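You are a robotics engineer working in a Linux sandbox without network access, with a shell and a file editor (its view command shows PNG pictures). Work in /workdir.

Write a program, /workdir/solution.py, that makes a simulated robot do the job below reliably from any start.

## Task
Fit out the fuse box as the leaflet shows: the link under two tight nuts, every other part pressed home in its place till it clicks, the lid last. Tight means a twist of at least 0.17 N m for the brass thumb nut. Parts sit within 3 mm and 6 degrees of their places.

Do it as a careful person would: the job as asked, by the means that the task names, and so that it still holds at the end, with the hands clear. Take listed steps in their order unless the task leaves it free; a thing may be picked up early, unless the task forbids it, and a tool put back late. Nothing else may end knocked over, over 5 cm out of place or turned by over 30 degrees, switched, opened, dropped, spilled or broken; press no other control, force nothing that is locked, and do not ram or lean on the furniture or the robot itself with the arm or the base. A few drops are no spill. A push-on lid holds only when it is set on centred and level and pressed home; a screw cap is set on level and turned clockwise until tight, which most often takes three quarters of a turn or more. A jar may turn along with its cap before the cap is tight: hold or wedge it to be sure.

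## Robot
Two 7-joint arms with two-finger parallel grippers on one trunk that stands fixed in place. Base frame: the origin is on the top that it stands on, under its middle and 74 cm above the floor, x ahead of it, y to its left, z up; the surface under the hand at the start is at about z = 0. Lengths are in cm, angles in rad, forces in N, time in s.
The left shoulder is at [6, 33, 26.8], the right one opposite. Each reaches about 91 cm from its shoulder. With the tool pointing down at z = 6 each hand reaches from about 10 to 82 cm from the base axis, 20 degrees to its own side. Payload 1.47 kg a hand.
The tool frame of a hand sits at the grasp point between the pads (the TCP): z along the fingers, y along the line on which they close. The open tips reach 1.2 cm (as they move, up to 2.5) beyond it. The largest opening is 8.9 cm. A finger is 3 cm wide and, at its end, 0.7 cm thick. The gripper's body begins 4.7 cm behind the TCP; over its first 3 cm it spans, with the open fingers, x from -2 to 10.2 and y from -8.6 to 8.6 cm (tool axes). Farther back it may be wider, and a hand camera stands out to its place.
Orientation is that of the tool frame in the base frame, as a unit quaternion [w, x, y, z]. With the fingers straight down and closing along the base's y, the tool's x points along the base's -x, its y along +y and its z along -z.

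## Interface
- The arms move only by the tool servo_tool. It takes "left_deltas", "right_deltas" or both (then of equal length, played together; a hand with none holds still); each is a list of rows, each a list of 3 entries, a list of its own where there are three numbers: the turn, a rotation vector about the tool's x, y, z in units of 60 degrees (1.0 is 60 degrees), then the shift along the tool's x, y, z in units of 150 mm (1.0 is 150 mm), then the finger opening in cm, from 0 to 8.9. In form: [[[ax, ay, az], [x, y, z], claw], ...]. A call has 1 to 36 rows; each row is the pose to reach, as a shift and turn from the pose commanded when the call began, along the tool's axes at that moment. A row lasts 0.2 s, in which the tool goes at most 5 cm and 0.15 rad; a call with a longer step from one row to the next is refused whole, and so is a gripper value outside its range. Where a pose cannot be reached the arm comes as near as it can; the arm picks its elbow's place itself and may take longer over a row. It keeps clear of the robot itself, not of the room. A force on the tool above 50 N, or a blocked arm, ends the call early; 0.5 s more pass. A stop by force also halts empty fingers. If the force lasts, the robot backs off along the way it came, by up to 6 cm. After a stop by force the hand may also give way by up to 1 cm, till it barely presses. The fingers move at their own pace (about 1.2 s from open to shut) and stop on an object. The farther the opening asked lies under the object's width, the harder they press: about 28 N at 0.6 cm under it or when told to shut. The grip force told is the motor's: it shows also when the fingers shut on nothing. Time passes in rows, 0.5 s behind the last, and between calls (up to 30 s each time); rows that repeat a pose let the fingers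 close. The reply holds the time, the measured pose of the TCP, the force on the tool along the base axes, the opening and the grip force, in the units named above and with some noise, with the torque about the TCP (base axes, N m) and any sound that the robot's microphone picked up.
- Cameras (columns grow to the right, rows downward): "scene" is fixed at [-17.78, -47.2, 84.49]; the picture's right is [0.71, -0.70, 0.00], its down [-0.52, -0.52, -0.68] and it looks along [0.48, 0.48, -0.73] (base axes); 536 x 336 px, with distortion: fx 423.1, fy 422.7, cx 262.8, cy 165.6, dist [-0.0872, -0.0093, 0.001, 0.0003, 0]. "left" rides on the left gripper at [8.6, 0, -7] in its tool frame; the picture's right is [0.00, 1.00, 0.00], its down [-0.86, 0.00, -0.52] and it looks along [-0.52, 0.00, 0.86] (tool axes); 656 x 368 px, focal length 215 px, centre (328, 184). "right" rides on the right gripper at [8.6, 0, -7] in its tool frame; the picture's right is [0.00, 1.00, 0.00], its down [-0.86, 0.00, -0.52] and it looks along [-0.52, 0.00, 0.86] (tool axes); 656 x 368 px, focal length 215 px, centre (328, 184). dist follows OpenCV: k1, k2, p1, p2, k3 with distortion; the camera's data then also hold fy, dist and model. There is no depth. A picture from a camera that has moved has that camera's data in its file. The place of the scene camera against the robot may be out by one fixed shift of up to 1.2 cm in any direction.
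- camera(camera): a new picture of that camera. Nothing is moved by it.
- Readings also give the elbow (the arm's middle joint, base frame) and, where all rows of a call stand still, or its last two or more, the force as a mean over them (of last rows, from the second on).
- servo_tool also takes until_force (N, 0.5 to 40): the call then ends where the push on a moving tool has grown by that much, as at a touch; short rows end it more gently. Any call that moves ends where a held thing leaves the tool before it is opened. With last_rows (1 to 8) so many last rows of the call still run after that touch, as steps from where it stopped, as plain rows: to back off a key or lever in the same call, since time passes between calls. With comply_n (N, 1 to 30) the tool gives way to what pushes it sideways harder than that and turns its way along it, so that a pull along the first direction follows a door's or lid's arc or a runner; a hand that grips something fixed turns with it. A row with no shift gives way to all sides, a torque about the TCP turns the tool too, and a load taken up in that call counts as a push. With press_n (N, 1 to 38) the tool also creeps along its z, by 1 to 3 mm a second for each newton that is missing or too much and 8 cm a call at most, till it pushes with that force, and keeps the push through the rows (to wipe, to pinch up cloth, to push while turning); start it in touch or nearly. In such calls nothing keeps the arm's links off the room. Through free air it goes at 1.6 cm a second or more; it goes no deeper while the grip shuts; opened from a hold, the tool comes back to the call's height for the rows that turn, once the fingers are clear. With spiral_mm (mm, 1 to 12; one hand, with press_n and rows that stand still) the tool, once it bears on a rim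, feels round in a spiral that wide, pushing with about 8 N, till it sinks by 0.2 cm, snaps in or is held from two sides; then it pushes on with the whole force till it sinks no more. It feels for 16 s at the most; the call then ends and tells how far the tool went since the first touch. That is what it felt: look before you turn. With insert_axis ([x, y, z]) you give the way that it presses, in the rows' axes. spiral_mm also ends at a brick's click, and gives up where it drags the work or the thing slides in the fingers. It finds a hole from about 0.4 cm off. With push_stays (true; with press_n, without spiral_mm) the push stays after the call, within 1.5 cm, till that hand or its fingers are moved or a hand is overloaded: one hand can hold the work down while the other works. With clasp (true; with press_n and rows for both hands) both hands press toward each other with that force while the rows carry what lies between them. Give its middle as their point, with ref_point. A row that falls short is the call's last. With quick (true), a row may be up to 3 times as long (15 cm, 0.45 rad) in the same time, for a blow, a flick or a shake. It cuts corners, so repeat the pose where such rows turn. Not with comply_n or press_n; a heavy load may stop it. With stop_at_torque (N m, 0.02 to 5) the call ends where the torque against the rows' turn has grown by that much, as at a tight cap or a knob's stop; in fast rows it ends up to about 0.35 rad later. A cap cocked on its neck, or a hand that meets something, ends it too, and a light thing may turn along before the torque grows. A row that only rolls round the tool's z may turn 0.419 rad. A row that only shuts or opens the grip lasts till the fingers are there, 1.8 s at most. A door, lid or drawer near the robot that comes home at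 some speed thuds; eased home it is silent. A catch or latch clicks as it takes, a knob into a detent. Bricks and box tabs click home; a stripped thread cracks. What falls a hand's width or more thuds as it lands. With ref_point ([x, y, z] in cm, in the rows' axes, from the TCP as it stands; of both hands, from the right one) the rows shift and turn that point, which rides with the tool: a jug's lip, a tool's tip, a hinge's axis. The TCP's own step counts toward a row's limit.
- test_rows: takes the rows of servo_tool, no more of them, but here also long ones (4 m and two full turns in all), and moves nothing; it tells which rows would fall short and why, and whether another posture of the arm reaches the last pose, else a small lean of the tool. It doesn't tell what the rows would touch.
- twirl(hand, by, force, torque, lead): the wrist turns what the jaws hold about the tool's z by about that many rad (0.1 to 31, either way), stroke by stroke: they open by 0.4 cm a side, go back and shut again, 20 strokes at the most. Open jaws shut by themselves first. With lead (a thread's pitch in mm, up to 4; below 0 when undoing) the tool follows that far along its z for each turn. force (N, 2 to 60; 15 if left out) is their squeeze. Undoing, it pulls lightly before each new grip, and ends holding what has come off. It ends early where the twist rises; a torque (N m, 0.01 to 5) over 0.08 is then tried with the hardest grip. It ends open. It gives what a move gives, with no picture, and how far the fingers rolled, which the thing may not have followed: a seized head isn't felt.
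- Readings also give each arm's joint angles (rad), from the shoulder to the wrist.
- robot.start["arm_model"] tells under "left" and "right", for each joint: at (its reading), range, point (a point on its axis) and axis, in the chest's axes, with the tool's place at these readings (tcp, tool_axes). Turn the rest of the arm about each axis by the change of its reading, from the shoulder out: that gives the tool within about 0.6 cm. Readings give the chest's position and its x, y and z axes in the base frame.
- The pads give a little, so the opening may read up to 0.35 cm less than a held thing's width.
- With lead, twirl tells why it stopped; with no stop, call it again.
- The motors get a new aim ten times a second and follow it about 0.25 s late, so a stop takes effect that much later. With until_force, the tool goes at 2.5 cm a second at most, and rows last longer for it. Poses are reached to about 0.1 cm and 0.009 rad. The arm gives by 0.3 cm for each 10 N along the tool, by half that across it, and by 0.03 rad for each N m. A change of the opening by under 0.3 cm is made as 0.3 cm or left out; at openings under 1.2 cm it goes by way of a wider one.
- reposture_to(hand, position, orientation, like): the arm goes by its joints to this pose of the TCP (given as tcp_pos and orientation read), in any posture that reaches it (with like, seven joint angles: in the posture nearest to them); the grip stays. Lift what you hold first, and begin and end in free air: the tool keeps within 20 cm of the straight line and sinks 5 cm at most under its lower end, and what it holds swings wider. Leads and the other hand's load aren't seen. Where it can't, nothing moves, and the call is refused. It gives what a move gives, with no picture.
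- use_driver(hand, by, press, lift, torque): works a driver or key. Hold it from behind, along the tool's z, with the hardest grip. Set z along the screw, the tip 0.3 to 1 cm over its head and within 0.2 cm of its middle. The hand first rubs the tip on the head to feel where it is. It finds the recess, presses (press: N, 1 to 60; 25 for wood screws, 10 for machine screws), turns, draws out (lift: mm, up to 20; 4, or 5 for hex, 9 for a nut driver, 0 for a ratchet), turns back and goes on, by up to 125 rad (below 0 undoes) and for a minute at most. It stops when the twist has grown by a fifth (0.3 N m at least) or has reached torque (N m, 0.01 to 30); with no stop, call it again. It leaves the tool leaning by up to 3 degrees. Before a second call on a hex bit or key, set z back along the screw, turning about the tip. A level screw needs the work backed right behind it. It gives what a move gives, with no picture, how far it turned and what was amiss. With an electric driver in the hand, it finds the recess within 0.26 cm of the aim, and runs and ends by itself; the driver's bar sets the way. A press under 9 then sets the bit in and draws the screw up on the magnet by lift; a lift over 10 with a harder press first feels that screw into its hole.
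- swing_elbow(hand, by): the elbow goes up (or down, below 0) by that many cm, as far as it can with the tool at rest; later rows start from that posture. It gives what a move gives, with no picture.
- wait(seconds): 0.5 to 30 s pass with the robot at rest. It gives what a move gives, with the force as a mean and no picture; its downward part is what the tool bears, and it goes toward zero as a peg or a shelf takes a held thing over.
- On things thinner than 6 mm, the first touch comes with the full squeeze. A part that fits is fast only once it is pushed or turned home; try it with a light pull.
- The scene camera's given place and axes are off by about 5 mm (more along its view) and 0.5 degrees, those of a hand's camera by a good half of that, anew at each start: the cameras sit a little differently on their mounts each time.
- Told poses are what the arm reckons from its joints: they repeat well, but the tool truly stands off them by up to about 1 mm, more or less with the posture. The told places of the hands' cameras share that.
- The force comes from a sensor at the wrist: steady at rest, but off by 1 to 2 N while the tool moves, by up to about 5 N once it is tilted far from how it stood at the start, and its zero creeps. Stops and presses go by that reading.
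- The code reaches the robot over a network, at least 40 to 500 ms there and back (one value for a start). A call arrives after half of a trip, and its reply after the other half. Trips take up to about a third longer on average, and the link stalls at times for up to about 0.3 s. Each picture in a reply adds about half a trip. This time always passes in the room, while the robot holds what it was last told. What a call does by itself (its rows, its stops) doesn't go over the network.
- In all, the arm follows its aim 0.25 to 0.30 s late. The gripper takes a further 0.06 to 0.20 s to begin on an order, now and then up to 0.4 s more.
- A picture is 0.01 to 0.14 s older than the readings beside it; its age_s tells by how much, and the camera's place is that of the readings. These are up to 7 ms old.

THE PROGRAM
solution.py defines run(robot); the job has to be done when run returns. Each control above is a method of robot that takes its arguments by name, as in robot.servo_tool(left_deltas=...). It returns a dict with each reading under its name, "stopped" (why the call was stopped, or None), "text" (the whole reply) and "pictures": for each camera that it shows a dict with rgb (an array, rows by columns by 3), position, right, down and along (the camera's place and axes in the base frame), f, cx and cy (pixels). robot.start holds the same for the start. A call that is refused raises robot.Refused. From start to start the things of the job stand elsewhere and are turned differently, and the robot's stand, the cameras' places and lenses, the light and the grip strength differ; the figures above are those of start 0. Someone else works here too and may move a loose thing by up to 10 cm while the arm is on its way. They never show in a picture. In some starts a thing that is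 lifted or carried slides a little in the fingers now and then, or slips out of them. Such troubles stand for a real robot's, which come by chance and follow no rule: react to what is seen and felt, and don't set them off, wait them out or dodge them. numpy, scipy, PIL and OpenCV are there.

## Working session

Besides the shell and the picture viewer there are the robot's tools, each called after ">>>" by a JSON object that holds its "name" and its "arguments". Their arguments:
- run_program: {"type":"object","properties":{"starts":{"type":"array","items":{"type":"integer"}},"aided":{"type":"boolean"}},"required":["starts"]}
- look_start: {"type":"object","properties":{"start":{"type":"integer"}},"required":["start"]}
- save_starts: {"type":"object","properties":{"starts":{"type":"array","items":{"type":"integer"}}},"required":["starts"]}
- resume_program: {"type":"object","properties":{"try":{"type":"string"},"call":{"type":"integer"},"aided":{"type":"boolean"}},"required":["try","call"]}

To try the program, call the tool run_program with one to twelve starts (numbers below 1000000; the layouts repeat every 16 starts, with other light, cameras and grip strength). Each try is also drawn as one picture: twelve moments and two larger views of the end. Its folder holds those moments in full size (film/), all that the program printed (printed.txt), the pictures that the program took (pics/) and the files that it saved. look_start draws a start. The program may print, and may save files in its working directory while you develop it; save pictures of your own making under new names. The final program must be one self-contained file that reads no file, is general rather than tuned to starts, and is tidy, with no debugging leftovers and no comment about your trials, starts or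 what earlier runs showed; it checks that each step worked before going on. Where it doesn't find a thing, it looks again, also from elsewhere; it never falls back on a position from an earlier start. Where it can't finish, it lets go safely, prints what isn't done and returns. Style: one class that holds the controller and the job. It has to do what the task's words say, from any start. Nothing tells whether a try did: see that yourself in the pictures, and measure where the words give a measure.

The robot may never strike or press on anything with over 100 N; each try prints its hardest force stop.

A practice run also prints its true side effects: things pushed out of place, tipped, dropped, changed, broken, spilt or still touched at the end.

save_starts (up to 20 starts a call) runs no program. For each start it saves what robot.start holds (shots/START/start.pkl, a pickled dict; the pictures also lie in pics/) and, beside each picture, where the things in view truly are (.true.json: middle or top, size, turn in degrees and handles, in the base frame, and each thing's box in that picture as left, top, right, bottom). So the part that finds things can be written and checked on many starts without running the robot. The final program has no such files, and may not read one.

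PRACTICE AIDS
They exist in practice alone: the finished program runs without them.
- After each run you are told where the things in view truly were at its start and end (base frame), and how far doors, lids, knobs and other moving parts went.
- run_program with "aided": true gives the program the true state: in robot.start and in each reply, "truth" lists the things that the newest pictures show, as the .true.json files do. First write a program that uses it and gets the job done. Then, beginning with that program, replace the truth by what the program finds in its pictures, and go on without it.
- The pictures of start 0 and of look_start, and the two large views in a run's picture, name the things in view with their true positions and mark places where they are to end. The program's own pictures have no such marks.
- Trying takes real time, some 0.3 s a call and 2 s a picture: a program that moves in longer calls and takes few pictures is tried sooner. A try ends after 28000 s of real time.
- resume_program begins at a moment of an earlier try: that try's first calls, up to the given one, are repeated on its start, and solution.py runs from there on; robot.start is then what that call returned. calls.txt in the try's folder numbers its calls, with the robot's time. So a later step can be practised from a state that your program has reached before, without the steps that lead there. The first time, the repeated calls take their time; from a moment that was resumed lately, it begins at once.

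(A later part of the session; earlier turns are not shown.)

```bash
cd /workdir && cat src/c_views.py src/d_fit.py
```

```text
# -------------------------------------------------------------------------------- pictures

def project(view, points):
    """Pixel columns and rows of points; points behind the camera fall far outside."""
    local = (np.asarray(points, float) - view.frame[:3, 3]) @ view.frame[:3, :3]
    depth = local[..., 2:]
    return np.where(depth > 0.5, local[..., :2] / np.maximum(depth, 0.5) * view.focal + view.centre, -999.0)


def on_level(view, pixels, height):
    """Where the rays of pixels meet a level plane."""
    flat = (np.asarray(pixels, float) - view.centre) / view.focal
    rays = np.concatenate([flat, np.ones_like(flat[..., :1])], -1) @ view.frame[:3, :3].T
    eye = view.frame[:3, 3]
    return eye + rays * ((height - eye[2]) / np.minimum(rays[..., 2:], -1e-3))


def lookup(image, pixels):
    """The image at a grid of pixels, interpolated; 0 outside."""
    return cv2.remap(image, pixels.astype(np.float32), None, cv2.INTER_LINEAR)


def paint(canvas, view, solids, value, grow=0):
    for solid in solids:
        local = place(inverse(view.frame), solid.corners)
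        if local[:, 2].max() < 1:
            continue
        front, back = local[local[:, 2] >= 1], local[local[:, 2] < 1]
        share = (front[:, None, 2:] - 1) / (front[:, None, 2:] - back[None, :, 2:])
        local = np.vstack([front, (front[:, None] + share * (back[None] - front[:, None])).reshape(-1, 3)])
        pixels = local[:, :2] / local[:, 2:] * view.focal + view.centre
        hull = cv2.convexHull(np.round(pixels * 4).astype(np.int32))
        cv2.fillConvexPoly(canvas, hull, value, shift=2)
        if grow:
            cv2.polylines(canvas, [hull], True, value, 2 * grow, shift=2)


def make_view(picture, hand, tool, opening):
    """A picture with its told place; the mask `open` leaves out the hand that carries the camera."""
    told = axes(picture["along"], picture["right"], picture["position"])
    view = SimpleNamespace(rgb=picture["rgb"], hand=hand, tool=tool, opening=opening, told=told, frame=told,
                           focal=picture["f"], centre=np.array([picture["cx"], picture["cy"]]) - 0.5, maps={})
    view.open = np.ones(view.rgb.shape[:2], np.float32)
    paint(view.open, view, moved(hand_solids(opening)[:-1], tool), 0.0, grow=9)
    return view


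def table_colour(views):
    """The colour of the bare, lit table as these pictures show it."""
    colours = []
    for view in views:
        rows, columns = np.nonzero(view.open[::6, ::6])
        spots = on_level(view, np.column_stack([columns, rows]) * 6, 0.0)
        near = (np.abs(spots[:, 0] - 30) < 20) & (np.abs(spots[:, 1]) < 45)
        colours.append(cv2.blur(view.rgb, (3, 3))[::6, ::6][rows[near], columns[near]])
    colours = np.vstack(colours).astype(float)
    brightness = colours.sum(1)
    low, high = np.percentile(brightness, (50, 85))
    return np.median(colours[(brightness >= low) & (brightness <= high)], axis=0).astype(np.float32)


def level_grid(frame, half_x, half_y, step):
    """Points on the x-y plane of a frame, with x along the rows."""
    xs, ys = (np.arange(-round(half / step), round(half / step) + 1) * step for half in (half_x, half_y))
    grid = np.stack(np.broadcast_arrays(xs[:, None], ys[None, :], 0.0), -1)
    return place(frame, grid)


def mosaic(views, grid, feature):
    """The mean over the views of a feature image, at the points of a grid."""
    total, count = 0.0, 1e-3
    for view in views:
        pixels = project(view, grid)
        total = total + lookup(feature(view) * view.open, pixels)
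        count = count + lookup(view.open, pixels)
    return (total / count).astype(np.float32)


def slot_distance(points, half_length):
    """How far points lie outside the gold frame of a slot at the origin."""
    return np.maximum(np.abs(points[..., 0]) - half_length, np.abs(points[..., 1]) - 0.2)


def correlate(image, pattern, noise):
    """Normalised correlation that stays low where the image is flatter than the noise."""
    pattern = (pattern - pattern.mean()).astype(np.float32)
    flat = np.full_like(pattern, 1 / pattern.size)
    mean, square = (cv2.matchTemplate(power, flat, cv2.TM_CCORR) for power in (image, image ** 2))
    spread = np.sqrt(np.maximum(square - mean ** 2, 0) + noise ** 2)
    return cv2.matchTemplate(image, pattern, cv2.TM_CCORR) / (spread * pattern.std() * pattern.size)


def locate_box(views):
    """The rough pose of the box, from its gold slots on a dark ground; None if it isn't seen."""
    def dark(view):
        return (cv2.blur(view.tone[..., 2], (7, 7)) < 0.5).astype(np.float32)

    def gold(view):
        return np.clip(view.tone[..., :2].mean(2) - view.tone[..., 2], 0, 0.25) * dark(view)

    step = 0.2
    grid = level_grid(shift(38, 0, FLOOR), 32, 60, step)
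    darkness, glint = (cv2.GaussianBlur(mosaic(views, grid, feature), (0, 0), 1.0) for feature in (dark, gold))
    best = (0.85, None)
    for yaw in np.arange(-30, 30.1, 1.5):
        local = level_grid(turn(Z, -yaw), 12, 15, step)
        bars = np.min([slot_distance(local - slot[:3], slot[3]) for slot in SLOTS], axis=0)
        plate = (np.abs(local[..., 0]) < 8.2) & (np.abs(local[..., 1]) < 11.4)
        match = (correlate(glint, cv2.GaussianBlur((bars < 0.1).astype(np.float32), (0, 0), 1.5), 0.005)
                 + correlate(darkness, plate.astype(float), 0.1))
        row, column = np.unravel_index(match.argmax(), match.shape)
        if match.max() > best[0]:
            x, y, _ = grid[row + plate.shape[0] // 2, column + plate.shape[1] // 2]
            best = (match.max(), shift(x, y) @ turn(Z, yaw))
    return best[1]


def measure_slots(view, box, reach):
    """The slots that the view shows clearly within reach of their expected places, and their pixels."""
    step = 0.04
    image = np.sqrt(view.rgb[..., :2].astype(np.float32).sum(2))
    matches = []
    for slot in SLOTS:
        pattern = np.exp(-(slot_distance(level_grid(np.eye(4), 1.6, 0.52, step), slot[3]) / 0.12) ** 2)
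        grid = level_grid(box @ shift(*slot[:3]), 1.6 + reach, 0.52 + reach, step)
        matches.append(correlate(lookup(image, project(view, grid)), pattern, 0.1))
    offsets = level_grid(np.eye(4), reach, reach, step)
    common = offsets.reshape(-1, 3)[cv2.GaussianBlur(np.sum(np.maximum(matches, 0), axis=0), (0, 0), 2).argmax()]
    near = np.abs(offsets - common).max(2) < 0.35
    found, pixels = [], []
    for slot, match in zip(SLOTS, matches):
        peak = np.max(match * near)
        if peak > 0.55:
            weights = np.maximum(match - 0.9 * peak, 0) * near
            offset = np.tensordot(weights, offsets, 2) / weights.sum()
            found.append(slot[:3])
            pixels.append(project(view, place(box, slot[:3] + offset)))
    return np.reshape(found, (-1, 3)), np.reshape(pixels, (-1, 2))


def solve_mounts(views, sightings, box):
    """The box's pose, and for each hand its camera's error and the bias of its told place."""
    spread = np.r_[np.tile([0.3, 0.3, 0.5, 0.007, 0.007, 0.007, 0.06, 0.06, 0.06], 2), 2, 2, 0.05, 0.1,
                   np.tile([0.025, 0.025, 0.02, 0.0007, 0.0007, 0.0007], len(views))]

    def unpack(scaled):
        values = scaled * spread
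        mounts = {hand: nudge(values[9 * i:9 * i + 6]) for i, hand in enumerate(HANDS)}
        biases = {hand: shift(*values[9 * i + 6:9 * i + 9]) for i, hand in enumerate(HANDS)}
        return box @ nudge([*values[18:21], 0, 0, values[21]]), mounts, biases, values[22:].reshape(-1, 6)

    def misses(scaled):
        frame, mounts, biases, wobbles = unpack(scaled)
        rows = [scaled]
        for view, (slots, pixels), wobble in zip(views, sightings, wobbles):
            view.frame = biases[view.hand] @ view.told @ mounts[view.hand] @ nudge(wobble)
            rows.append((project(view, place(frame, slots)) - pixels).ravel() / 0.4)
        return np.concatenate(rows)

    solution = least_squares(misses, np.zeros(len(spread)), loss="soft_l1", max_nfev=25).x
    miss = np.median(np.abs(misses(solution)[len(spread):])) * 0.4
    return (*unpack(solution)[:3], miss)


# ------------------------------------------------------------------ fitting models to pictures

LEVELS = 48
EDGE_WAYS = 6
EDGE_WEIGHT = 5.0
DOUBT = 0.05
# Merits of a fit: above CLEAR a thing is surely there; pale things on pale ground may get no more than FAINT.
CLEAR = 0.12
FAINT = 0.06


def first(row):
    return row[0]


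def colour_table():
    """For each material, how likely it is at each colour bin."""
    level = ((np.arange(LEVELS, dtype=np.float32) + 0.5) / LEVELS) ** 2 * 2.2
    tones = np.stack(np.meshgrid(level, level, level, indexing="ij"), -1).reshape(-1, 1, 3)
    hue, saturation, value = cv2.cvtColor(tones, cv2.COLOR_RGB2HSV).reshape(-1, 3).T
    density = {}
    for name, (h, dh, s, ds, v, dv) in COLOURS.items():
        hue_spread = np.minimum(np.hypot(dh, 1.2 / (saturation * np.sqrt(value) + 1e-3)), 110)
        misses = (((hue - h + 180) % 360 - 180) / hue_spread) ** 2 + ((saturation - s) / ds) ** 2 + (np.log(value / v) / dv) ** 2
        density[name] = (1 + misses / 8) ** -5.5 / (hue_spread * ds * dv)
    total = sum(density.values()) + 0.004
    density["any"] = np.max(list(density.values()), axis=0) + 0.002
    return {name: (row / total).astype(np.float32) for name, row in density.items()}


LIKELIHOOD = colour_table()


def likely(view, material):
    """For each pixel, how likely it shows that material."""
    if "bins" not in view.maps:
        smooth = cv2.GaussianBlur(view.tone, (0, 0), 0.6)
        steps = np.minimum(np.sqrt(smooth / 2.2) * LEVELS, LEVELS - 1).astype(np.int32)
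        view.maps["bins"] = steps @ np.array([LEVELS ** 2, LEVELS, 1], np.int32)
        view.maps["glare"] = np.float32(0.3) * (view.rgb.max(2) > 243)
    result = LIKELIHOOD[material][view.maps["bins"]]
    return np.maximum(result, view.maps["glare"]) if material in ("gold", "copper") else result


def edge_maps(view):
    """How much of a sharp edge each pixel shows, for each direction across the edge."""
    if "edges" not in view.maps:
        image = cv2.GaussianBlur(np.sqrt(view.tone + 0.02), (0, 0), 0.7)
        across, down = (cv2.Sobel(image, cv2.CV_32F, dx, 1 - dx, scale=1 / 8) for dx in (1, 0))
        maps = []
        for angle in np.arange(EDGE_WAYS) * np.pi / EDGE_WAYS:
            slope = np.sqrt(((across * float(np.cos(angle)) + down * float(np.sin(angle))) ** 2).mean(2))
            strength = np.log1p(slope / 0.012)
            maps.append((strength - cv2.GaussianBlur(strength, (0, 0), 3.0)) * view.open * 0.4)
        view.maps["edges"] = maps
    return view.maps["edges"]


def explained(view, known):
    """For each pixel, how likely it shows the table or the known solids."""
    total, covered = np.zeros_like(view.open), np.zeros_like(view.open)
    for material in {solid.material for solid in known}:
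        mask = np.zeros_like(view.open)
        paint(mask, view, [solid for solid in known if solid.material == material], 1.0, grow=2)
        total += mask * (likely(view, material) if material else 1.0)
        covered = np.maximum(covered, mask)
    return np.minimum(total + (1 - cv2.erode(covered, np.ones((9, 9)))) * likely(view, "table"), 1)


def support(view, material, ground):
    """For each pixel, the log odds of the material against what is known to be there."""
    return np.log((likely(view, material) + DOUBT) / (ground + DOUBT)) * view.open


class Fitter:
    """Scores poses of one shape by the colours and edges that some views show around a spot."""

    def __init__(self, model, views, known, spot, grounds=None):
        self.model, self.views = model, views
        self.names = names = sorted({name for name in model.materials if name})
        self.layers = np.array([names.index(name) + EDGE_WAYS if name else -1 for name in model.materials])
        grounds = grounds or [explained(view, known) for view in views]
        self.stacks = [np.vstack(edge_maps(view) + [support(view, name, ground) for name in names])
                       for view, ground in zip(views, grounds)]
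        reach = np.linalg.norm(model.size) / 2 + 1.5
        sight_lines = [np.linspace(spot, view.frame[:3, 3], 16) for view in views]
        self.screens = [[solid for solid in known if clearance(ray, [solid]).min() < reach] for ray in sight_lines]
        self.rng = np.random.default_rng(0)

    def samples(self, frame):
        """For each view, the model's points that it sees, with their layers and weights."""
        model, result = self.model, []
        faces, edges = model.faces, model.edges
        for view, screens in zip(self.views, self.screens):
            eye = place(inverse(frame), view.frame[:3, 3])
            face_weights = faces[:, 6] * (unit(eye - faces[:, :3]) * faces[:, 3:6]).sum(1) * (self.layers >= 0)
            rays = unit(eye - edges[:, :3])
            facing = ((rays * edges[:, 6:9]).sum(1) > 0) * 1 + ((rays * edges[:, 9:12]).sum(1) > 0)
            across = np.cross(rays, edges[:, 3:6]) @ frame[:3, :3].T @ view.frame[:3, :3]
            edge_weights = (EDGE_WEIGHT * edges[:, 12] * np.linalg.norm(across, axis=1)
                            * ((facing == 1) + 0.6 * (facing == 2) * edges[:, 13]))
            ways = np.round(np.arctan2(across[:, 1], across[:, 0]) / np.pi * EDGE_WAYS).astype(int) % EDGE_WAYS
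            weights = np.r_[face_weights, edge_weights]
            keep = weights > 1e-3
            points, layers, weights = np.vstack([faces[:, :3], edges[:, :3]])[keep], np.r_[self.layers, ways][keep], weights[keep]
            world = place(frame, points)
            keep = ~hidden(points, eye, model.solids) & ~hidden(world, view.frame[:3, 3], screens)
            result.append((world[keep], layers[keep], weights[keep] * min(1.2, 17 / np.linalg.norm(eye))))
        return result

    def scores(self, samples, motions):
        """The score of the samples after each of a stack of rigid motions; those under the table count against it."""
        total = np.zeros(len(motions))
        for view, stack, (points, layers, weights) in zip(self.views, self.stacks, samples):
            if len(points):
                height = len(view.open)
                frames = (inverse(view.frame) @ motions).astype(np.float32)
                local = frames[:, :3, :3] @ points.T.astype(np.float32) + frames[:, :3, 3:]
                scale = np.float32(view.focal) / np.maximum(local[:, 2], 0.5)
                columns, rows = (local[:, i] * scale + np.float32(view.centre[i]) for i in (0, 1))
                columns[(rows < 0) | (rows > height - 1)] = -9
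                rows += (layers * height).astype(np.float32)
                sunk = np.maximum(-0.1 - motions[:, 2, :3] @ points.T - motions[:, 2, 3:], 0)
                total += (cv2.remap(stack, columns, rows, cv2.INTER_LINEAR) - 4 * sunk) @ weights
        return total

    def score(self, frame):
        return self.scores(self.samples(frame), np.eye(4)[None])[0]

    def merits(self, frame):
        """How well the views bear out a pose: the mean strength of its edges, and its share of right colours."""
        edges, length, agreed, area = 0.0, 0.0, 0.0, 0.0
        for view, stack, (points, layers, weights) in zip(self.views, self.stacks, self.samples(frame)):
            if len(points):
                pixels = project(view, points)[None]
                weights = weights * lookup(view.open, pixels)[0]
                on_edge = layers < EDGE_WAYS
                edges += (weights * on_edge) @ lookup(stack, pixels + np.outer(layers, (0, len(view.open))))[0]
                length += weights @ on_edge
                area += weights @ ~on_edge
                for i, name in enumerate(self.names):
                    fits = np.minimum(3 * likely(view, name) / likely(view, "any"), 1)
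                    agreed += (weights * (layers == EDGE_WAYS + i)) @ lookup(fits, pixels)[0]
        return edges / max(length, 30), agreed / max(area, 2)

    def motions(self, frame, changes):
        """Shifts and turns about the model's middle, as a stack of poses."""
        middle = place(frame, self.model.middle)
        result = np.tile(np.eye(4), (len(changes), 1, 1))
        result[:, :3, :3] = Rotation.from_rotvec(changes[:, 3:]).as_matrix()
        result[:, :3, 3] = middle - result[:, :3, :3] @ middle + changes[:, :3]
        return result

    def scan(self, frame, shifts):
        """The best of some shifts of a pose, with its score."""
        motions = self.motions(frame, np.column_stack([shifts, np.zeros_like(shifts)]))
        scores = self.scores(self.samples(frame), motions)
        return scores.max(), motions[scores.argmax()] @ frame

    def refine(self, frame, freedom, rounds=2):
        """Climb to the best pose nearby; the rows of freedom are the steps (shift and turn) to explore."""
        freedom = np.array(freedom, float)
        for _ in range(rounds):
            samples = self.samples(frame)
            mean, spread = np.zeros(len(freedom)), np.eye(len(freedom))
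            for _ in range(6):
                tries = self.rng.multivariate_normal(mean, spread, 16 * len(freedom), method="cholesky")
                scores = self.scores(samples, self.motions(frame, tries @ freedom))
                best = tries[np.argsort(-scores)[:len(tries) // 6]]
                spread = 0.7 * (best - mean).T @ (best - mean) / len(best) + 0.2 * spread
                mean = best.mean(0)
            frame = self.motions(frame, (mean @ freedom)[None])[0] @ frame
            freedom = freedom * 0.45
        return self.score(frame), frame

    def sweep(self, frame, reach, yaws, step=0.5):
        """The best pose of a thing that stands on the table, within reach (along x and y) of a guess."""
        shifts = level_grid(np.eye(4), *reach, step).reshape(-1, 3)
        turns = self.motions(frame, np.outer(np.radians(yaws), np.eye(6)[5]))
        found = sorted((self.scan(motion @ frame, shifts) for motion in turns), key=first, reverse=True)
        freedom = np.diag([step, step, 0, 0, 0, 2 * step / self.model.size.max()])[[0, 1, 5]]
        return max((self.refine(frame, freedom, 3) for _, frame in found[:3]), key=first)

    def search(self, spot, reach=0.9, keep=5):
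        """The best pose about a spot among all the ways in which the thing may rest."""
        steps = np.arange(-reach, reach + 0.01, 0.3)
        shifts = np.array(list(itertools.product(steps, steps, (-0.5, 0, 0.5, 1.0))))
        found = [self.scan(shift(*spot) @ rest @ shift(*-self.model.middle), shifts) for rest in rests(self.model)]
        found = [self.refine(frame, FREE, 2) for _, frame in sorted(found, key=first, reverse=True)[:keep]]
        return max((self.refine(frame, FREE, 3) for _, frame in sorted(found, key=first, reverse=True)[:2]), key=first)


def rests(model):
    """Turns of a thing that lies, stands, or stands on its head."""
    lying = [turn(Z, yaw) @ turn(Y, 90) @ turn(Z, 90 + roll) for roll in model.rolls for yaw in range(0, 360, 20)]
    return lying + [turn(Z, yaw) @ way for way in (DOWN, np.eye(4)) for yaw in range(0, 180, 20)]


FREE = np.diag([0.25, 0.25, 0.25, 0.14, 0.14, 0.14])
ON_TABLE = FREE[[0, 1, 5]]
NUT_OVER = shift(z=1.12) @ turn(X, 180)


class Thing:
    """A part at a pose, with how well the pictures bore that out."""

    def __init__(self, kind, frame, merit=1.0):
        self.kind, self.shape, self.pose, self.merit = kind, SHAPES[kind], frame, merit
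        self.reviewed = False

    @property
    def middle(self):
        return place(self.pose, self.shape.middle)


class Held(Thing):
    """A part in a hand, posed in the tool's frame; use tells what the grip is good for: set, pass or move."""

    def __init__(self, kind, frame, width, use):
        super().__init__(kind, frame)
        self.width, self.use, self.setbacks = width, use, 0


def sees(view, spot, solids):
    return lookup(view.open, project(view, spot)[None, None])[0, 0] > 0.5 and not hidden(spot[None], view.frame[:3, 3], solids)[0]


def nearest_views(views, spot, solids, count):
    """Indices of the views that show a spot best."""
    def cost(i):
        local = place(inverse(views[i].frame), spot)
        return np.linalg.norm(local) * (1 + np.abs(local[:2]).max() / max(local[2], 1) / 3)

    return sorted((i for i, view in enumerate(views) if sees(view, spot, solids)), key=cost)[:count]


def surface(grid, solids):
    """The grid, raised onto the low things that stand on the table."""
    flat = grid.reshape(-1, 3).copy()
    for solid in solids:
        top = solid.corners[:, 2].max()
        if top < 6.55:
            inside = clearance(flat * (1, 1, 0) + (0, 0, top - 0.02), [solid]) < 0
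            flat[inside, 2] = np.maximum(flat[inside, 2], top)
    return flat.reshape(grid.shape)


def peaks(image, count):
    """Indices of the strongest blobs of about a part's size."""
    image = cv2.GaussianBlur(image, (0, 0), 2.0) - cv2.GaussianBlur(image, (0, 0), 8.0)
    rows, columns = np.nonzero((image >= cv2.dilate(image, np.ones((9, 9)))) & (image > 0.03))
    return [(rows[i], columns[i]) for i in np.argsort(-image[rows, columns])[:count]]


def levelled(model, frame):
    """The nearest pose in which a thing rests flat on the table."""
    up = frame[2, :3]
    if model.round and abs(up[2]) < 0.7:
        face, depth = unit(up * (1, 1, 0)), model.size[0] / 2
    else:
        axis = np.abs(up).argmax()
        face, depth = np.eye(3)[axis] * np.sign(up[axis]), model.size[axis] / 2
    normal, middle = frame[:3, :3] @ face, place(frame, model.middle)
    righting = turn(unit(np.cross(normal, Z)), np.degrees(np.arccos(min(normal[2], 1))))
    return shift(middle[0], middle[1], depth) @ righting @ pose(frame[:3, :3]) @ shift(*-model.middle)


def settle(fitter, frame):
    """The pose made level if the thing seems to rest flat on the table, else as it is."""
    model = fitter.model
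    level = levelled(model, frame)
    distance, angle = gap(level @ shift(*model.middle), frame @ shift(*model.middle))
    if distance > 0.3 or angle > 11:
        return frame
    freedom = [*ON_TABLE, *([np.r_[0, 0, 0, level[:3, 2] * 0.2]] if model.round else [])]
    score, level = fitter.refine(level, np.array(freedom) * 0.5)
    return level if score > 0.88 * fitter.score(frame) else frame


def examine_lid(views, known, spot, grounds):
    """The lid as the views show it about a spot: standing on the table, or else wherever its handle is."""
    fitter, handle = (Fitter(model, views, known, spot, grounds) for model in (SHAPES["lid"], HANDLE))
    _, frame = fitter.sweep(shift(spot[0], spot[1], fitter.model.size[2]) @ DOWN, (2, 2), range(0, 180, 6))
    standing = Thing("lid", frame, np.prod(fitter.merits(frame)))
    if standing.merit > 0.15:
        return standing
    layers = [level_grid(shift(z=height), 2.7, 2.7, 0.27).reshape(-1, 3) for height in np.arange(6.6, 14, 0.55)]
    found = [handle.scan(shift(*spot[:2]) @ turn(Z, yaw) @ DOWN, np.vstack(layers)) for yaw in range(0, 180, 6)]
    found = [handle.refine(frame, FREE * scale, 3) for _, frame in sorted(found, key=first)[-4:] for scale in (0.4, 1.2)]
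    _, frame = max(found, key=first)
    merit, lever = np.prod(handle.merits(frame)), place(frame, fitter.model.middle) - place(frame, HANDLE.middle)
    pivots = np.array([np.r_[np.cross(way, lever), way] for way in np.eye(3) * 0.04])
    _, frame = max((fitter.refine(frame, pivots * scale, 4) for scale in (0.5, 1, 2)), key=first)
    perched = Thing("lid", frame, min(merit, 1.5 * fitter.merits(frame)[0]) * (frame[2, 2] < -0.7))
    return max(standing, perched, key=lambda thing: thing.merit)


def examine(kind, views, known, spot, grounds=None, reach=0.9, guesses=()):
    """The thing of that kind as the views show it about a spot."""
    if kind == "lid":
        return examine_lid(views, known, spot, grounds)
    fitter = Fitter(SHAPES[kind], views, known, spot, grounds)
    found = [fitter.search(spot, reach)] + [fitter.refine(guess, FREE * scale, 3) for guess in guesses for scale in (0.3, 0.7)]
    frame = max(found, key=first)[1]
    if kind == "nut" and frame[2, 2] > 0.7:
        frame = fitter.refine(frame @ NUT_OVER, FREE * 0.3)[1]
    frame = settle(fitter, frame)
    return Thing(kind, frame, np.prod(fitter.merits(frame)))


def shows_collar(views, frame):
    """Whether a standing nut is upside down: its plain top is evenly shaded, the side with the collar isn't."""
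    ring = level_grid(np.eye(4), 0.95, 0.95, 0.06).reshape(-1, 3)
    ring = ring[np.abs(np.linalg.norm(ring, axis=1) - 0.725) < 0.205]
    plane, ripples = ring + Z, []
    for view in views:
        shade = np.log(cv2.GaussianBlur(view.tone.sum(2), (0, 0), 0.6) + 0.05)
        shade = lookup(shade, project(view, place(frame, ring))[None])[0]
        ripples.append(np.std(shade - plane @ np.linalg.lstsq(plane, shade, rcond=None)[0]))
    return min(ripples) > 0.034


def examine_rack(kind, rack, views, known):
    """The things of that kind that may stand in a rack's slots, by what the views show."""
    model, result = SHAPES[kind], []
    for x, y in rack.shape.places:
        frame = rack.pose @ shift(x, y, 1.05 - model.size[2])
        spot = place(frame, model.middle)
        chosen = [views[i] for i in nearest_views(views, spot, known, 4)]
        if len(chosen) > 1:
            fitter = Fitter(model, chosen, known, spot)
            _, frame = fitter.refine(frame, np.diag([0.2, 0.15, 0.1, 0, 0, 0.04])[[0, 1, 2, 5]])
            result.append(Thing(kind, frame, (1.5 if kind in PALE else 1.0) * np.prod(fitter.merits(frame))))
    return result


def solids_of(things):
    return [solid for thing in things for solid in moved(thing.shape.solids, thing.pose)]


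def detect(views, known, racks, wanted, grid, placed, mistakes):
    """The wanted things (a list of kinds) that the views show over a grid, besides those placed and earlier mistakes."""
    found, wanted = [], list(wanted)
    ground_grid = surface(grid, known) + 0.9 * Z
    for attempt in range(4):
        solids = known + solids_of(found)
        grounds = [explained(view, solids) for view in views]
        candidates = []
        for kind in sorted(set(wanted) - set(() if attempt else PALE)):
            spots = grid + (6, 10, 8, 12)[attempt] * Z if kind == "lid" else ground_grid
            clues = {id(view): sum(np.maximum(support(view, mark, ground), 0) for mark in SHAPES[kind].marks)
                     for view, ground in zip(views, grounds)}
            for index in peaks(mosaic(views, spots, lambda view: clues[id(view)]), wanted.count(kind) + attempt + 1):
                chosen = nearest_views(views, spots[index], known, 4)
                if len(chosen) > 1:
                    candidates.append(examine(kind, [views[i] for i in chosen], solids, spots[index],
                                              [grounds[i] for i in chosen], 1.5 if kind in PALE else 0.9))
            for rack in racks if attempt == 1 else ():
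                candidates += examine_rack(kind, rack, views, solids) if kind.endswith(rack.shape.kinds) else []
        count = len(found)
        for thing in sorted(candidates, key=lambda thing: -thing.merit):
            taken = (found + [other for other in placed if other.kind == thing.kind or thing.kind in PALE]
                     + [other for other in mistakes if other.kind == thing.kind])
            if thing.kind in wanted and thing.merit > 0.1 and all(
                    np.linalg.norm(thing.middle - other.middle) > 1.6 for other in taken):
                found.append(thing)
                wanted.remove(thing.kind)
        if not wanted or attempt and len(found) == count:
            break
    return found


def locate_fixture(model, guess, views, known, reach):
    """The pose of a rack or the leaflet, which stand near their usual places."""
    points = place(guess, model.edges[:, :3])
    shown = [lookup(view.open, project(view, points)[None])[0] @ (1 / np.linalg.norm(points - view.frame[:3, 3], axis=1))
             for view in views]
    fitter = Fitter(model, [views[i] for i in np.argsort(shown)[-5:]], known, place(guess, model.middle))
    return fitter.sweep(guess, reach, range(-15, 16, 3), 0.7)[1]
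```

```bash
cd /workdir && cat src/d_grasp.py src/e_motion.py
```

```text
# -------------------------------------------------------------------------------- grasping

PAD = 1.5
NUT = 2.24
SWING = 32.0
TIGHT = 0.22
MOVING = 6.0
AWKWARD = 18.0


def hold_width(model):
    return np.ptp(model.solids[0].corners @ model.grip)


def top_grip(model, spin=0.0, pitch=0.0):
    """The tool's pose in a part's frame when it holds the part by its top to set it in."""
    along = np.cross(model.grip, Z)
    corner = -np.sign(pitch) * np.array([min(PAD, np.ptp(model.solids[0].corners @ along) / 2), PAD])
    return (turn(Z, spin) @ axes(Z, along) @ shift(corner[0], 0, model.depth) @ turn(Y, pitch)
            @ shift(-corner[1], 0, -tip_reach(hold_width(model))))


def spins(model):
    """The turns about its own axis with which a part may be held, the best first."""
    return sorted(range(0, 360, 15 if model.round else 180), key=lambda spin: abs((spin + 90) % 180 - 90))


def hand_room(tool, openings, solids):
    """The room that a hand leaves to the table and the solids."""
    spheres = carried(tool, np.vstack([hand_spheres(round(opening, 1)) for opening in openings]))
    return min(room_left(spheres, solids), (spheres[:, 2] - spheres[:, 3]).min())


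def taking_spins(model, giver, width):
    """The top grips with which a second hand may take a part that the first holds so (in the part's frame)."""
    if giver[2, 0] < 0.5:
        return []
    solids = moved(hand_solids(width + 1.2), giver)
    result = []
    for spin in spins(model):
        taker = top_grip(model, spin)
        if 0.15 < abs(taker[:3, 1] @ giver[:3, 1]) < 0.98:
            continue
        spheres = carried(taker, hand_spheres(round(hold_width(model) + 1.2, 1)))
        fingertips = spheres[:, 3] == 0
        if (room_left(spheres[fingertips], moved(finger_solids(width), giver)) > 0.1
                and room_left(spheres[~fingertips], solids) > 0.5 and taker[:3, 0] @ giver[:3, 2] > -0.5):
            result.append(spin)
    return result


def askew(kind, up):
    """Degrees between the way up of a part (in its own frame) and the nearest in which it's easy to take."""
    model = SHAPES[kind]
    if kind in STANDING:
        cosine = -up[2]
    elif model.round:
        cosine = np.hypot(up[0], up[1])
    else:
        cosine = max(abs(up @ turn(Z, roll)[:3, 1]) for roll in model.rolls)
    return np.degrees(np.arccos(np.clip(cosine, -1, 1)))


def laying_pitches(kind, grip):
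    """The pitches with which a hand may lay down a part that it holds so, each after a cost; the best first."""
    pitches = range(-30, 61, 6)
    ups = [(upright((0, 0, 0), 0, pitch) @ inverse(grip))[2, :3] for pitch in pitches]
    return sorted((askew(kind, up) / 10 + abs(pitch) / 100, pitch) for up, pitch in zip(ups, pitches))


def closing_axes(thing):
    """Lines (in the part's frame) along which the jaws may close on it, each with a cost."""
    up = thing.pose[2, :3]
    if thing.kind == "link":
        lines = [(X, 1.0), (Y, 0.0 if up[2] < -0.5 else 9.0), (Z, 9.0)]
    elif not thing.shape.round:
        lines = [(X, 0.0), (Y, 0.0), (Z, 2.0)]
    elif abs(up[2]) < 0.7:
        lines = [(unit(np.cross(up, Z)), 0.0), (Z, 2.0)]
    else:
        lines = [(turn(Z, angle)[:3, 0], 0.0) for angle in range(0, 180, 30)]
    return [(jaw, cost) for jaw, cost in lines if abs(jaw @ up) < 0.6]


def side_grips(thing):
    """Tool poses in the part's frame that pinch its body, each with the width held and a cost."""
    model, up = thing.shape, thing.pose[2, :3]
    for jaw, cost in closing_axes(thing):
        body, second = (solid.corners for solid in model.solids[:2])
        body = second if np.ptp(second @ jaw) > np.ptp(body @ jaw) + 0.3 else body
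        low, high = body.min(0), body.max(0)
        size = np.array([0.8, 0.8, high[2] - low[2]]) if model.round else np.maximum(high - low, 0.7)
        cloud = (low + high) / 2 + size * np.array(list(itertools.product(np.linspace(-0.45, 0.45, 8), repeat=3)))
        ends = (body if abs(jaw @ model.grip) > 0.9 and thing.kind == "link" else model.corners) @ jaw
        width, area = np.ptp(ends), size.prod() / np.abs(jaw @ np.diag(size)).max()
        centre = (low + high) / 2
        centre = centre + jaw * ((ends.max() + ends.min()) / 2 - centre @ jaw)
        down = unit(jaw * (jaw @ up) - up)
        pitches, far = ((0,), 0.5) if jaw is Z else ((0, 12, -12, 24, -24, 36, -36), 2.0)
        for sign, pitch, offset in itertools.product((1, -1), pitches, np.arange(-far, far + 0.1, 0.25)):
            base = axes(down, np.cross(sign * jaw, down), centre) @ turn(Y, pitch) @ shift(offset, 0, 0)
            local = place(inverse(base), cloud)
            depths = local[np.abs(local[:, 0]) < PAD, 2]
            if len(depths):
                yield base, depths, area / len(cloud), width, cost + abs(pitch) / 20


def grasps(thing, solids):
    """All the ways to take a thing, cheapest first."""
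    model, result = thing.shape, []
    span = np.linalg.norm(model.size) / 2
    close = [solid for solid in solids if clearance(thing.middle[None], [solid])[0] < span + 9]

    def consider(grip, width, cost, use, slacks):
        tool = thing.pose @ grip
        for slack in slacks:
            if width + slack <= WIDE and hand_room(tool, (width, width + slack), close) > 0.09:
                spare = hand_room(tool @ shift(z=-0.4), (width, width + slack), close)
                cost += 6 * max(0.0, 0.45 - spare) + 1.5 * max(0.0, 1.2 - slack)
                result.append(SimpleNamespace(tool=tool, grip=grip, width=width, opening=width + slack, use=use, cost=cost))
                return True
        return False

    if thing.pose[2, 2] < -0.8:
        pitches = (0, 12, -12, 24, -24) if thing.kind in ("link", "lid") else (0,)
        for spin, pitch in itertools.product(spins(model), pitches):
            cost = abs(pitch) / 10 + (thing.kind == "flasher") * abs(np.sin(np.radians(spin)))
            consider(top_grip(model, spin, pitch), hold_width(model), cost, "set",
                     (2.4 if thing.kind == "lid" else 1.2, 0.6))
    if thing.kind != "lid":
        for base, depths, piece, width, cost in side_grips(thing):
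            tips = place(thing.pose @ base, [(x, y, 0) for x in (-PAD, PAD) for y in (-width / 2 - 1.3, width / 2 + 1.3)])
            deepest = min(depths.max() + 0.5, (tips[:, 2].min() - 0.12) / -(thing.pose @ base)[2, 2])
            for depth in deepest - np.array([0, 0.15, 0.3, 0.5, 0.8, 1.2]):
                area, grip = piece * (depths < depth).sum(), base @ shift(z=depth - tip_reach(width))
                if area < 0.42 or abs(base[2, 1]) > 0.9 and depth < 0.2:
                    break
                if hand_room(thing.pose @ grip, (width,), close) > 0.09:
                    use = "pass" if thing.kind not in STANDING and taking_spins(model, grip, width) else "move"
                    share = (depths < depth).sum() / 512
                    onward = MOVING + laying_pitches(thing.kind, grip)[0][0] if use == "move" else 0.0
                    consider(grip, width, cost + 2 * (1 - share) + 6 * max(0.0, 0.8 - area) + onward, use, (1.2, 0.6))
                    break
    return sorted(result, key=lambda grasp: grasp.cost)


def nearest_hand(spot):
    """The hand on a spot's side, unless the spot is too near to that arm's base."""
    hand = "left" if spot[1] > 0 else "right"
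    return hand if np.hypot(spot[0] - 6, abs(spot[1]) - 33) > 17 else OTHER[hand]


# --------------------------------------------------------------------------------- the job

class Setback(Exception):
    """A step didn't work out; the job looks again and tries anew."""


class NoWay(Setback):
    """An arm can't get to a pose from where it is; nothing has been touched."""


# Steps back along the fingers and straight up that take a hand clear of things.
RETREATS = ((0, 0), (3, 0), (7, 0), (0, 5), (12, 0), (0, 12))


def parking(hand):
    return upright((24, 66 * SIDE[hand], 30), 180 + 40 * SIDE[hand])


class FuseBoxJob:
    """Drives both arms through the leaflet's steps."""

    def __init__(self, robot):
        self.robot = robot
        self.readings = robot.start
        chest = np.array(robot.start["chest position"], float)
        self.chains = {hand: arm_chain(robot.start["arm_model"][hand], chest) for hand in HANDS}
        self.claw = {hand: self.opening(hand) for hand in HANDS}
        self.aim = dict.fromkeys(HANDS)
        self.mount = {hand: np.eye(4) for hand in HANDS}
        self.bias = {hand: np.eye(4) for hand in HANDS}
        self.last_station = {hand: self.tool(hand) for hand in HANDS}
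        self.white = dict.fromkeys(HANDS)
        self.held = dict.fromkeys(HANDS)
        self.box = None
        self.fixtures = []
        self.markings = []
        self.racks = []
        self.loose = []
        self.seated = []
        self.threaded = {}
        self.mistakes = []
        self.failed_grasps = []
        self.last_seen = None
        self.clicked = False
        self.setbacks = 0
        self.todo = [step for group in LEAFLET_STEPS for step in group]

    # ---- readings

    def tool(self, hand):
        w, x, y, z = self.readings[hand + "_orientation"]
        return self.bias[hand] @ pose(Rotation.from_quat([x, y, z, w]).as_matrix(), self.readings[hand + "_tcp_pos"])

    def opening(self, hand):
        return round(float(np.clip(self.readings[hand + "_gripper_width"], 0.0, WIDE)), 2)

    def angles(self, hand):
        return np.array(self.readings[hand + "_joint angles"])

    def force(self, hand):
        return np.array(self.readings[hand + "_wrist_force"])

    def call(self, control, **arguments):
        """Use a control, note what was heard, and make sure that nothing held has been lost."""
        try:
            self.readings = getattr(self.robot, control)(**arguments)
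        except self.robot.Refused as refusal:
            raise NoWay(f"{control} was refused: {refusal}") from refusal
        heard = str(self.readings.get("heard"))
        self.clicked = (self.clicked or "snap" in heard or "click" in heard) and "pop" not in heard
        for hand, held in self.held.items():
            if held and self.opening(hand) < held.width - 0.45:
                self.held[hand], self.aim[hand] = None, None
                self.last_seen = self.tool(hand)[:3, 3]
                raise Setback(f"the {held.kind} has left the {hand} hand")

    def picture(self, hand):
        picture = self.robot.camera(camera=hand)["pictures"][hand]
        view = make_view(picture, hand, inverse(self.bias[hand]) @ self.tool(hand), self.opening(hand))
        view.frame = self.bias[hand] @ view.told @ self.mount[hand]
        if self.white[hand] is None:
            self.white[hand] = table_colour([view])
        view.tone = view.rgb / self.white[hand]
        return view

    # ---- moving

    def commanded(self, hand):
        """The pose from which the next rows count."""
        tool, aim = self.tool(hand), self.aim[hand]
        give = 0.25 + 0.06 * np.linalg.norm(self.force(hand))
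        return aim if aim is not None and gap(tool, aim)[0] < give else tool

    def follow(self, hand, path, claws=None, **options):
        """Move through a list of poses and openings; tells whether the move ran to its end."""
        back, claws = inverse(self.commanded(hand)), claws or [self.claw[hand]] * len(path)
        rows = [[(rotation_vector(back @ frame) / np.radians(60)).tolist(), (place(back, frame[:3, 3]) / 15).tolist(),
                 float(claw)] for frame, claw in zip(path, claws)]
        self.claw[hand] = claws[-1]
        self.call("servo_tool", **{hand + "_deltas": rows}, **options)
        whole = not self.readings["stopped"]
        self.aim[hand] = path[-1] if whole else None
        return whole

    def glide(self, hand, target, step=3.0, **options):
        """Move in a straight line; tells whether the move ran to its end."""
        return self.follow(hand, line(self.commanded(hand), target, step), **options)

    def move(self, hand, target, step=3.0, **options):
        """Move in a straight line that has to be free."""
        if not self.glide(hand, target, step, **options):
            raise Setback(f"the {hand} hand has met something")
        if not within(self.tool(hand), target, 0.35, 4.0):
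            self.aim[hand] = None
            raise NoWay(f"the {hand} hand falls short of its place")

    def stand(self, hand, count, **options):
        self.call("servo_tool", **{hand + "_deltas": [[[0, 0, 0], [0, 0, 0], float(self.claw[hand])]] * count},
                  **options)

    def grip(self, hand, claw):
        self.claw[hand] = claw
        self.stand(hand, 2)

    def obstacles(self, *without):
        things = [thing for thing in self.loose + self.seated if thing not in without]
        return self.fixtures + [solid for thing in things for solid in moved([thing.shape.hull], thing.pose)]

    def scenery(self, *without):
        """All that pictures are known to show."""
        things = [thing for thing in self.loose + self.seated if thing not in without]
        return self.fixtures + self.markings + ROBOT_SOLIDS + solids_of(things)

    def hand_model(self, hand):
        return moved(hand_solids(self.opening(hand)), self.tool(hand))

    def load_spheres(self, hand):
        """Spheres over a hand and what it holds, in the tool's frame."""
        spheres = hand_spheres(round(self.opening(hand), 1))
        held = self.held[hand]
        if held is not None:
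            points = place(held.pose, np.vstack([held.shape.corners, held.shape.edges[::4, :3]]))
            spheres = np.vstack([spheres, np.column_stack([points, np.zeros(len(points))])])
        return spheres

    def bulk(self, hand, angles=None):
        """Spheres over a whole arm, as it stands or in another posture."""
        angles = self.angles(hand) if angles is None else angles
        upper, fore = arm_spheres(self.chains[hand], angles)
        tool = forward(self.chains[hand], angles)[0]
        return np.vstack([upper + (0, 0, 0, 3.3), fore, carried(tool, body_spheres(self.opening(hand)))])

    def posture(self, hand, target):
        return posture(self.chains[hand], SIDE[hand], target)

    def arm_room(self, hand, angles, spheres, solids, bulk):
        """The room that a posture leaves to the things and the table, and to the robot itself."""
        upper, fore = arm_spheres(self.chains[hand], angles)
        outer = np.vstack([carried(forward(self.chains[hand], angles)[0], spheres), fore])
        return (min(room_left(outer, solids), (outer[:, 2] - outer[:, 3]).min()),
                min(room_left(outer, KEEP_OUT), sphere_gap(np.vstack([outer[outer[:, 3] > 0], upper]), bulk) - 2))

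    def reach(self, hand, target, margin=1.0, bulk=None):
        """A posture in which the hand stands at the target with room to spare, or None."""
        angles = self.posture(hand, target)
        if angles is None:
            return None
        bulk = self.bulk(OTHER[hand]) if bulk is None else bulk
        things, own = self.arm_room(hand, angles, self.load_spheres(hand), self.obstacles(), bulk)
        return angles if things > margin and own > 0.3 else None

    def sweep_is_free(self, hand, start, end, margin, wary=False):
        """Whether turning the joints evenly from one posture to another keeps clear of everything.

        Near the robot itself the arm may choose a lower way of its own; a wary check leaves room for that.
        """
        spheres, solids, bulk = self.load_spheres(hand), self.obstacles(), self.bulk(OTHER[hand])
        postures = np.linspace(start, end, 4 + int(np.abs(end - start).max() / 0.2))
        things, own = np.transpose([self.arm_room(hand, angles, spheres, solids, bulk) for angles in postures])
        return (things.min() > margin + 4 * (wary and own.min() < 3)
                and own.min() > min(margin / 3, own[0] - 0.3, own[-1] - 0.3))

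    def swing(self, hand, target, angles):
        """Turn the joints evenly to a pose in that posture."""
        chain = self.chains[hand]
        if not self.sweep_is_free(hand, self.angles(hand), angles, 2.0):
            raise NoWay(f"the {hand} arm stands badly for its way")
        for like in pieces(chain, self.angles(hand), angles):
            station = target if np.allclose(like, angles) else forward(chain, like)[0]
            told = inverse(self.bias[hand]) @ station
            x, y, z, w = Rotation.from_matrix(told[:3, :3]).as_quat()
            self.aim[hand] = None
            self.call("reposture_to", hand=hand, position=told[:3, 3].tolist(),
                      orientation=[float(w), float(x), float(y), float(z)], like=like.tolist())
            if self.readings["stopped"] or gap(self.tool(hand), station)[0] > 0.6:
                raise Setback(f"the {hand} arm has stopped on its way")
        self.aim[hand] = self.last_station[hand] = target

    def stations(self, hand, end):
        """Poses at, behind or over a pose, to which the arm may swing, with their postures."""
        poses = [shift(z=up) @ end @ shift(z=-back) for back, up in RETREATS]
        stations = [(station, self.reach(hand, station, 3.6)) for station in poses]
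        return [(station, angles) for station, angles in stations if angles is not None]

    def departures(self, hand, sideways):
        """Poses, with their postures, to which a hand can draw back before its arm swings."""
        here, now, chain = self.tool(hand), self.angles(hand), self.chains[hand]
        if sideways:
            ways = [turn(Z, SIDE[hand] * angle)[:3, 0] for angle in (45, 0, 90, -45, 135, -90, 180)]
            poses = [self.last_station[hand]] + [shift(*9 * way + 5 * Z) @ here for way in ways]
        else:
            poses = [shift(z=up) @ here @ shift(z=-back) for back, up in RETREATS]
        spheres, solids, bulk = self.load_spheres(hand), self.obstacles(), self.bulk(OTHER[hand])
        least = min(0.3, self.arm_room(hand, now, spheres, solids, bulk)[1] - 0.3)
        for frame in poses:
            angles, error = converge(chain, frame, now, 0.07)
            things, own = self.arm_room(hand, angles, spheres, solids, bulk)
            if error < 4e-3 and things > 3.1 and own > least and (not sideways or self.line_is_free(hand, frame)):
                yield frame, angles

    def route(self, hand, target, failures):
        """The legs of a clear way to a pose as (pose, posture), or None; after failures, a more roundabout one."""
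        ends, hub = self.stations(hand, target), upright((32, 24 * SIDE[hand], 28), 135 * SIDE[hand])
        ends = ends[min(failures, len(ends) - 1):]
        for sideways, detour in list(itertools.product((False, True), repeat=2))[min(failures, 3):] if ends else ():
            starts = list(self.departures(hand, sideways))[max(0, failures - 2):]
            between = [(hub, self.posture(hand, hub))] if detour else []
            pairs = sorted(itertools.product(range(len(starts)), range(len(ends))), key=sum)
            for wary, (start, end) in itertools.product((True, False), pairs):
                legs = [starts[start], *between, ends[end]]
                if all(self.sweep_is_free(hand, one[1], two[1], 3.0, wary) for one, two in zip(legs, legs[1:])):
                    return legs
        return None

    def line_is_free(self, hand, target):
        """Whether the arm can go straight to a pose, with its elbow kept up and no nearer to things than at its ends."""
        here, angles, chain = self.tool(hand), self.angles(hand), self.chains[hand]
        spheres, solids, bulk = self.load_spheres(hand), self.obstacles(), self.bulk(OTHER[hand])
        most_twist, rooms = max(0.6, abs(angles[2]) + 0.2), []
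        for frame in [here] + line(here, target, 2.0):
            angles, error = converge(chain, frame, angles, 0.07)
            if error > 4e-3 or abs(angles[2]) > most_twist:
                return False
            rooms.append(self.arm_room(hand, angles, spheres, solids, bulk))
        return (np.min(rooms, axis=0) > np.clip(np.minimum(rooms[0], rooms[-1]) - 0.3, 0, (2.0, 0.3))).all()

    def travel(self, hand, target):
        """Go to a pose in free air by a way that is clear."""
        for failures in itertools.count():
            if within(self.tool(hand), target, 3.0, 25.0):
                break
            if abs(self.angles(hand)[2]) > 0.8:
                with contextlib.suppress(NoWay):
                    self.call("swing_elbow", hand=hand, by=30)
            legs = self.route(hand, target, failures) if failures < 6 else None
            if legs is None:
                if not self.line_is_free(hand, target):
                    raise NoWay(f"there is no clear way for the {hand} arm")
                break
            with contextlib.suppress(NoWay):
                if not within(self.tool(hand), legs[0][0], 0.5, 5.0):
                    self.move(hand, legs[0][0])
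                for leg in legs[1:]:
                    self.swing(hand, *leg)
                break
        if not within(self.commanded(hand), target, 0.03, 0.3):
            self.move(hand, target)

    def is_parked(self, hand):
        return gap(self.tool(hand), parking(hand))[0] < 1

    def park(self, hand):
        """Take an arm out of the way; if the other arm bars its way, that one goes first."""
        if not self.is_parked(hand):
            try:
                self.travel(hand, parking(hand))
            except NoWay:
                self.travel(OTHER[hand], parking(OTHER[hand]))
                self.travel(hand, parking(hand))

    def parked_bulk(self, hand):
        return self.bulk(hand, self.posture(hand, parking(hand)))
```

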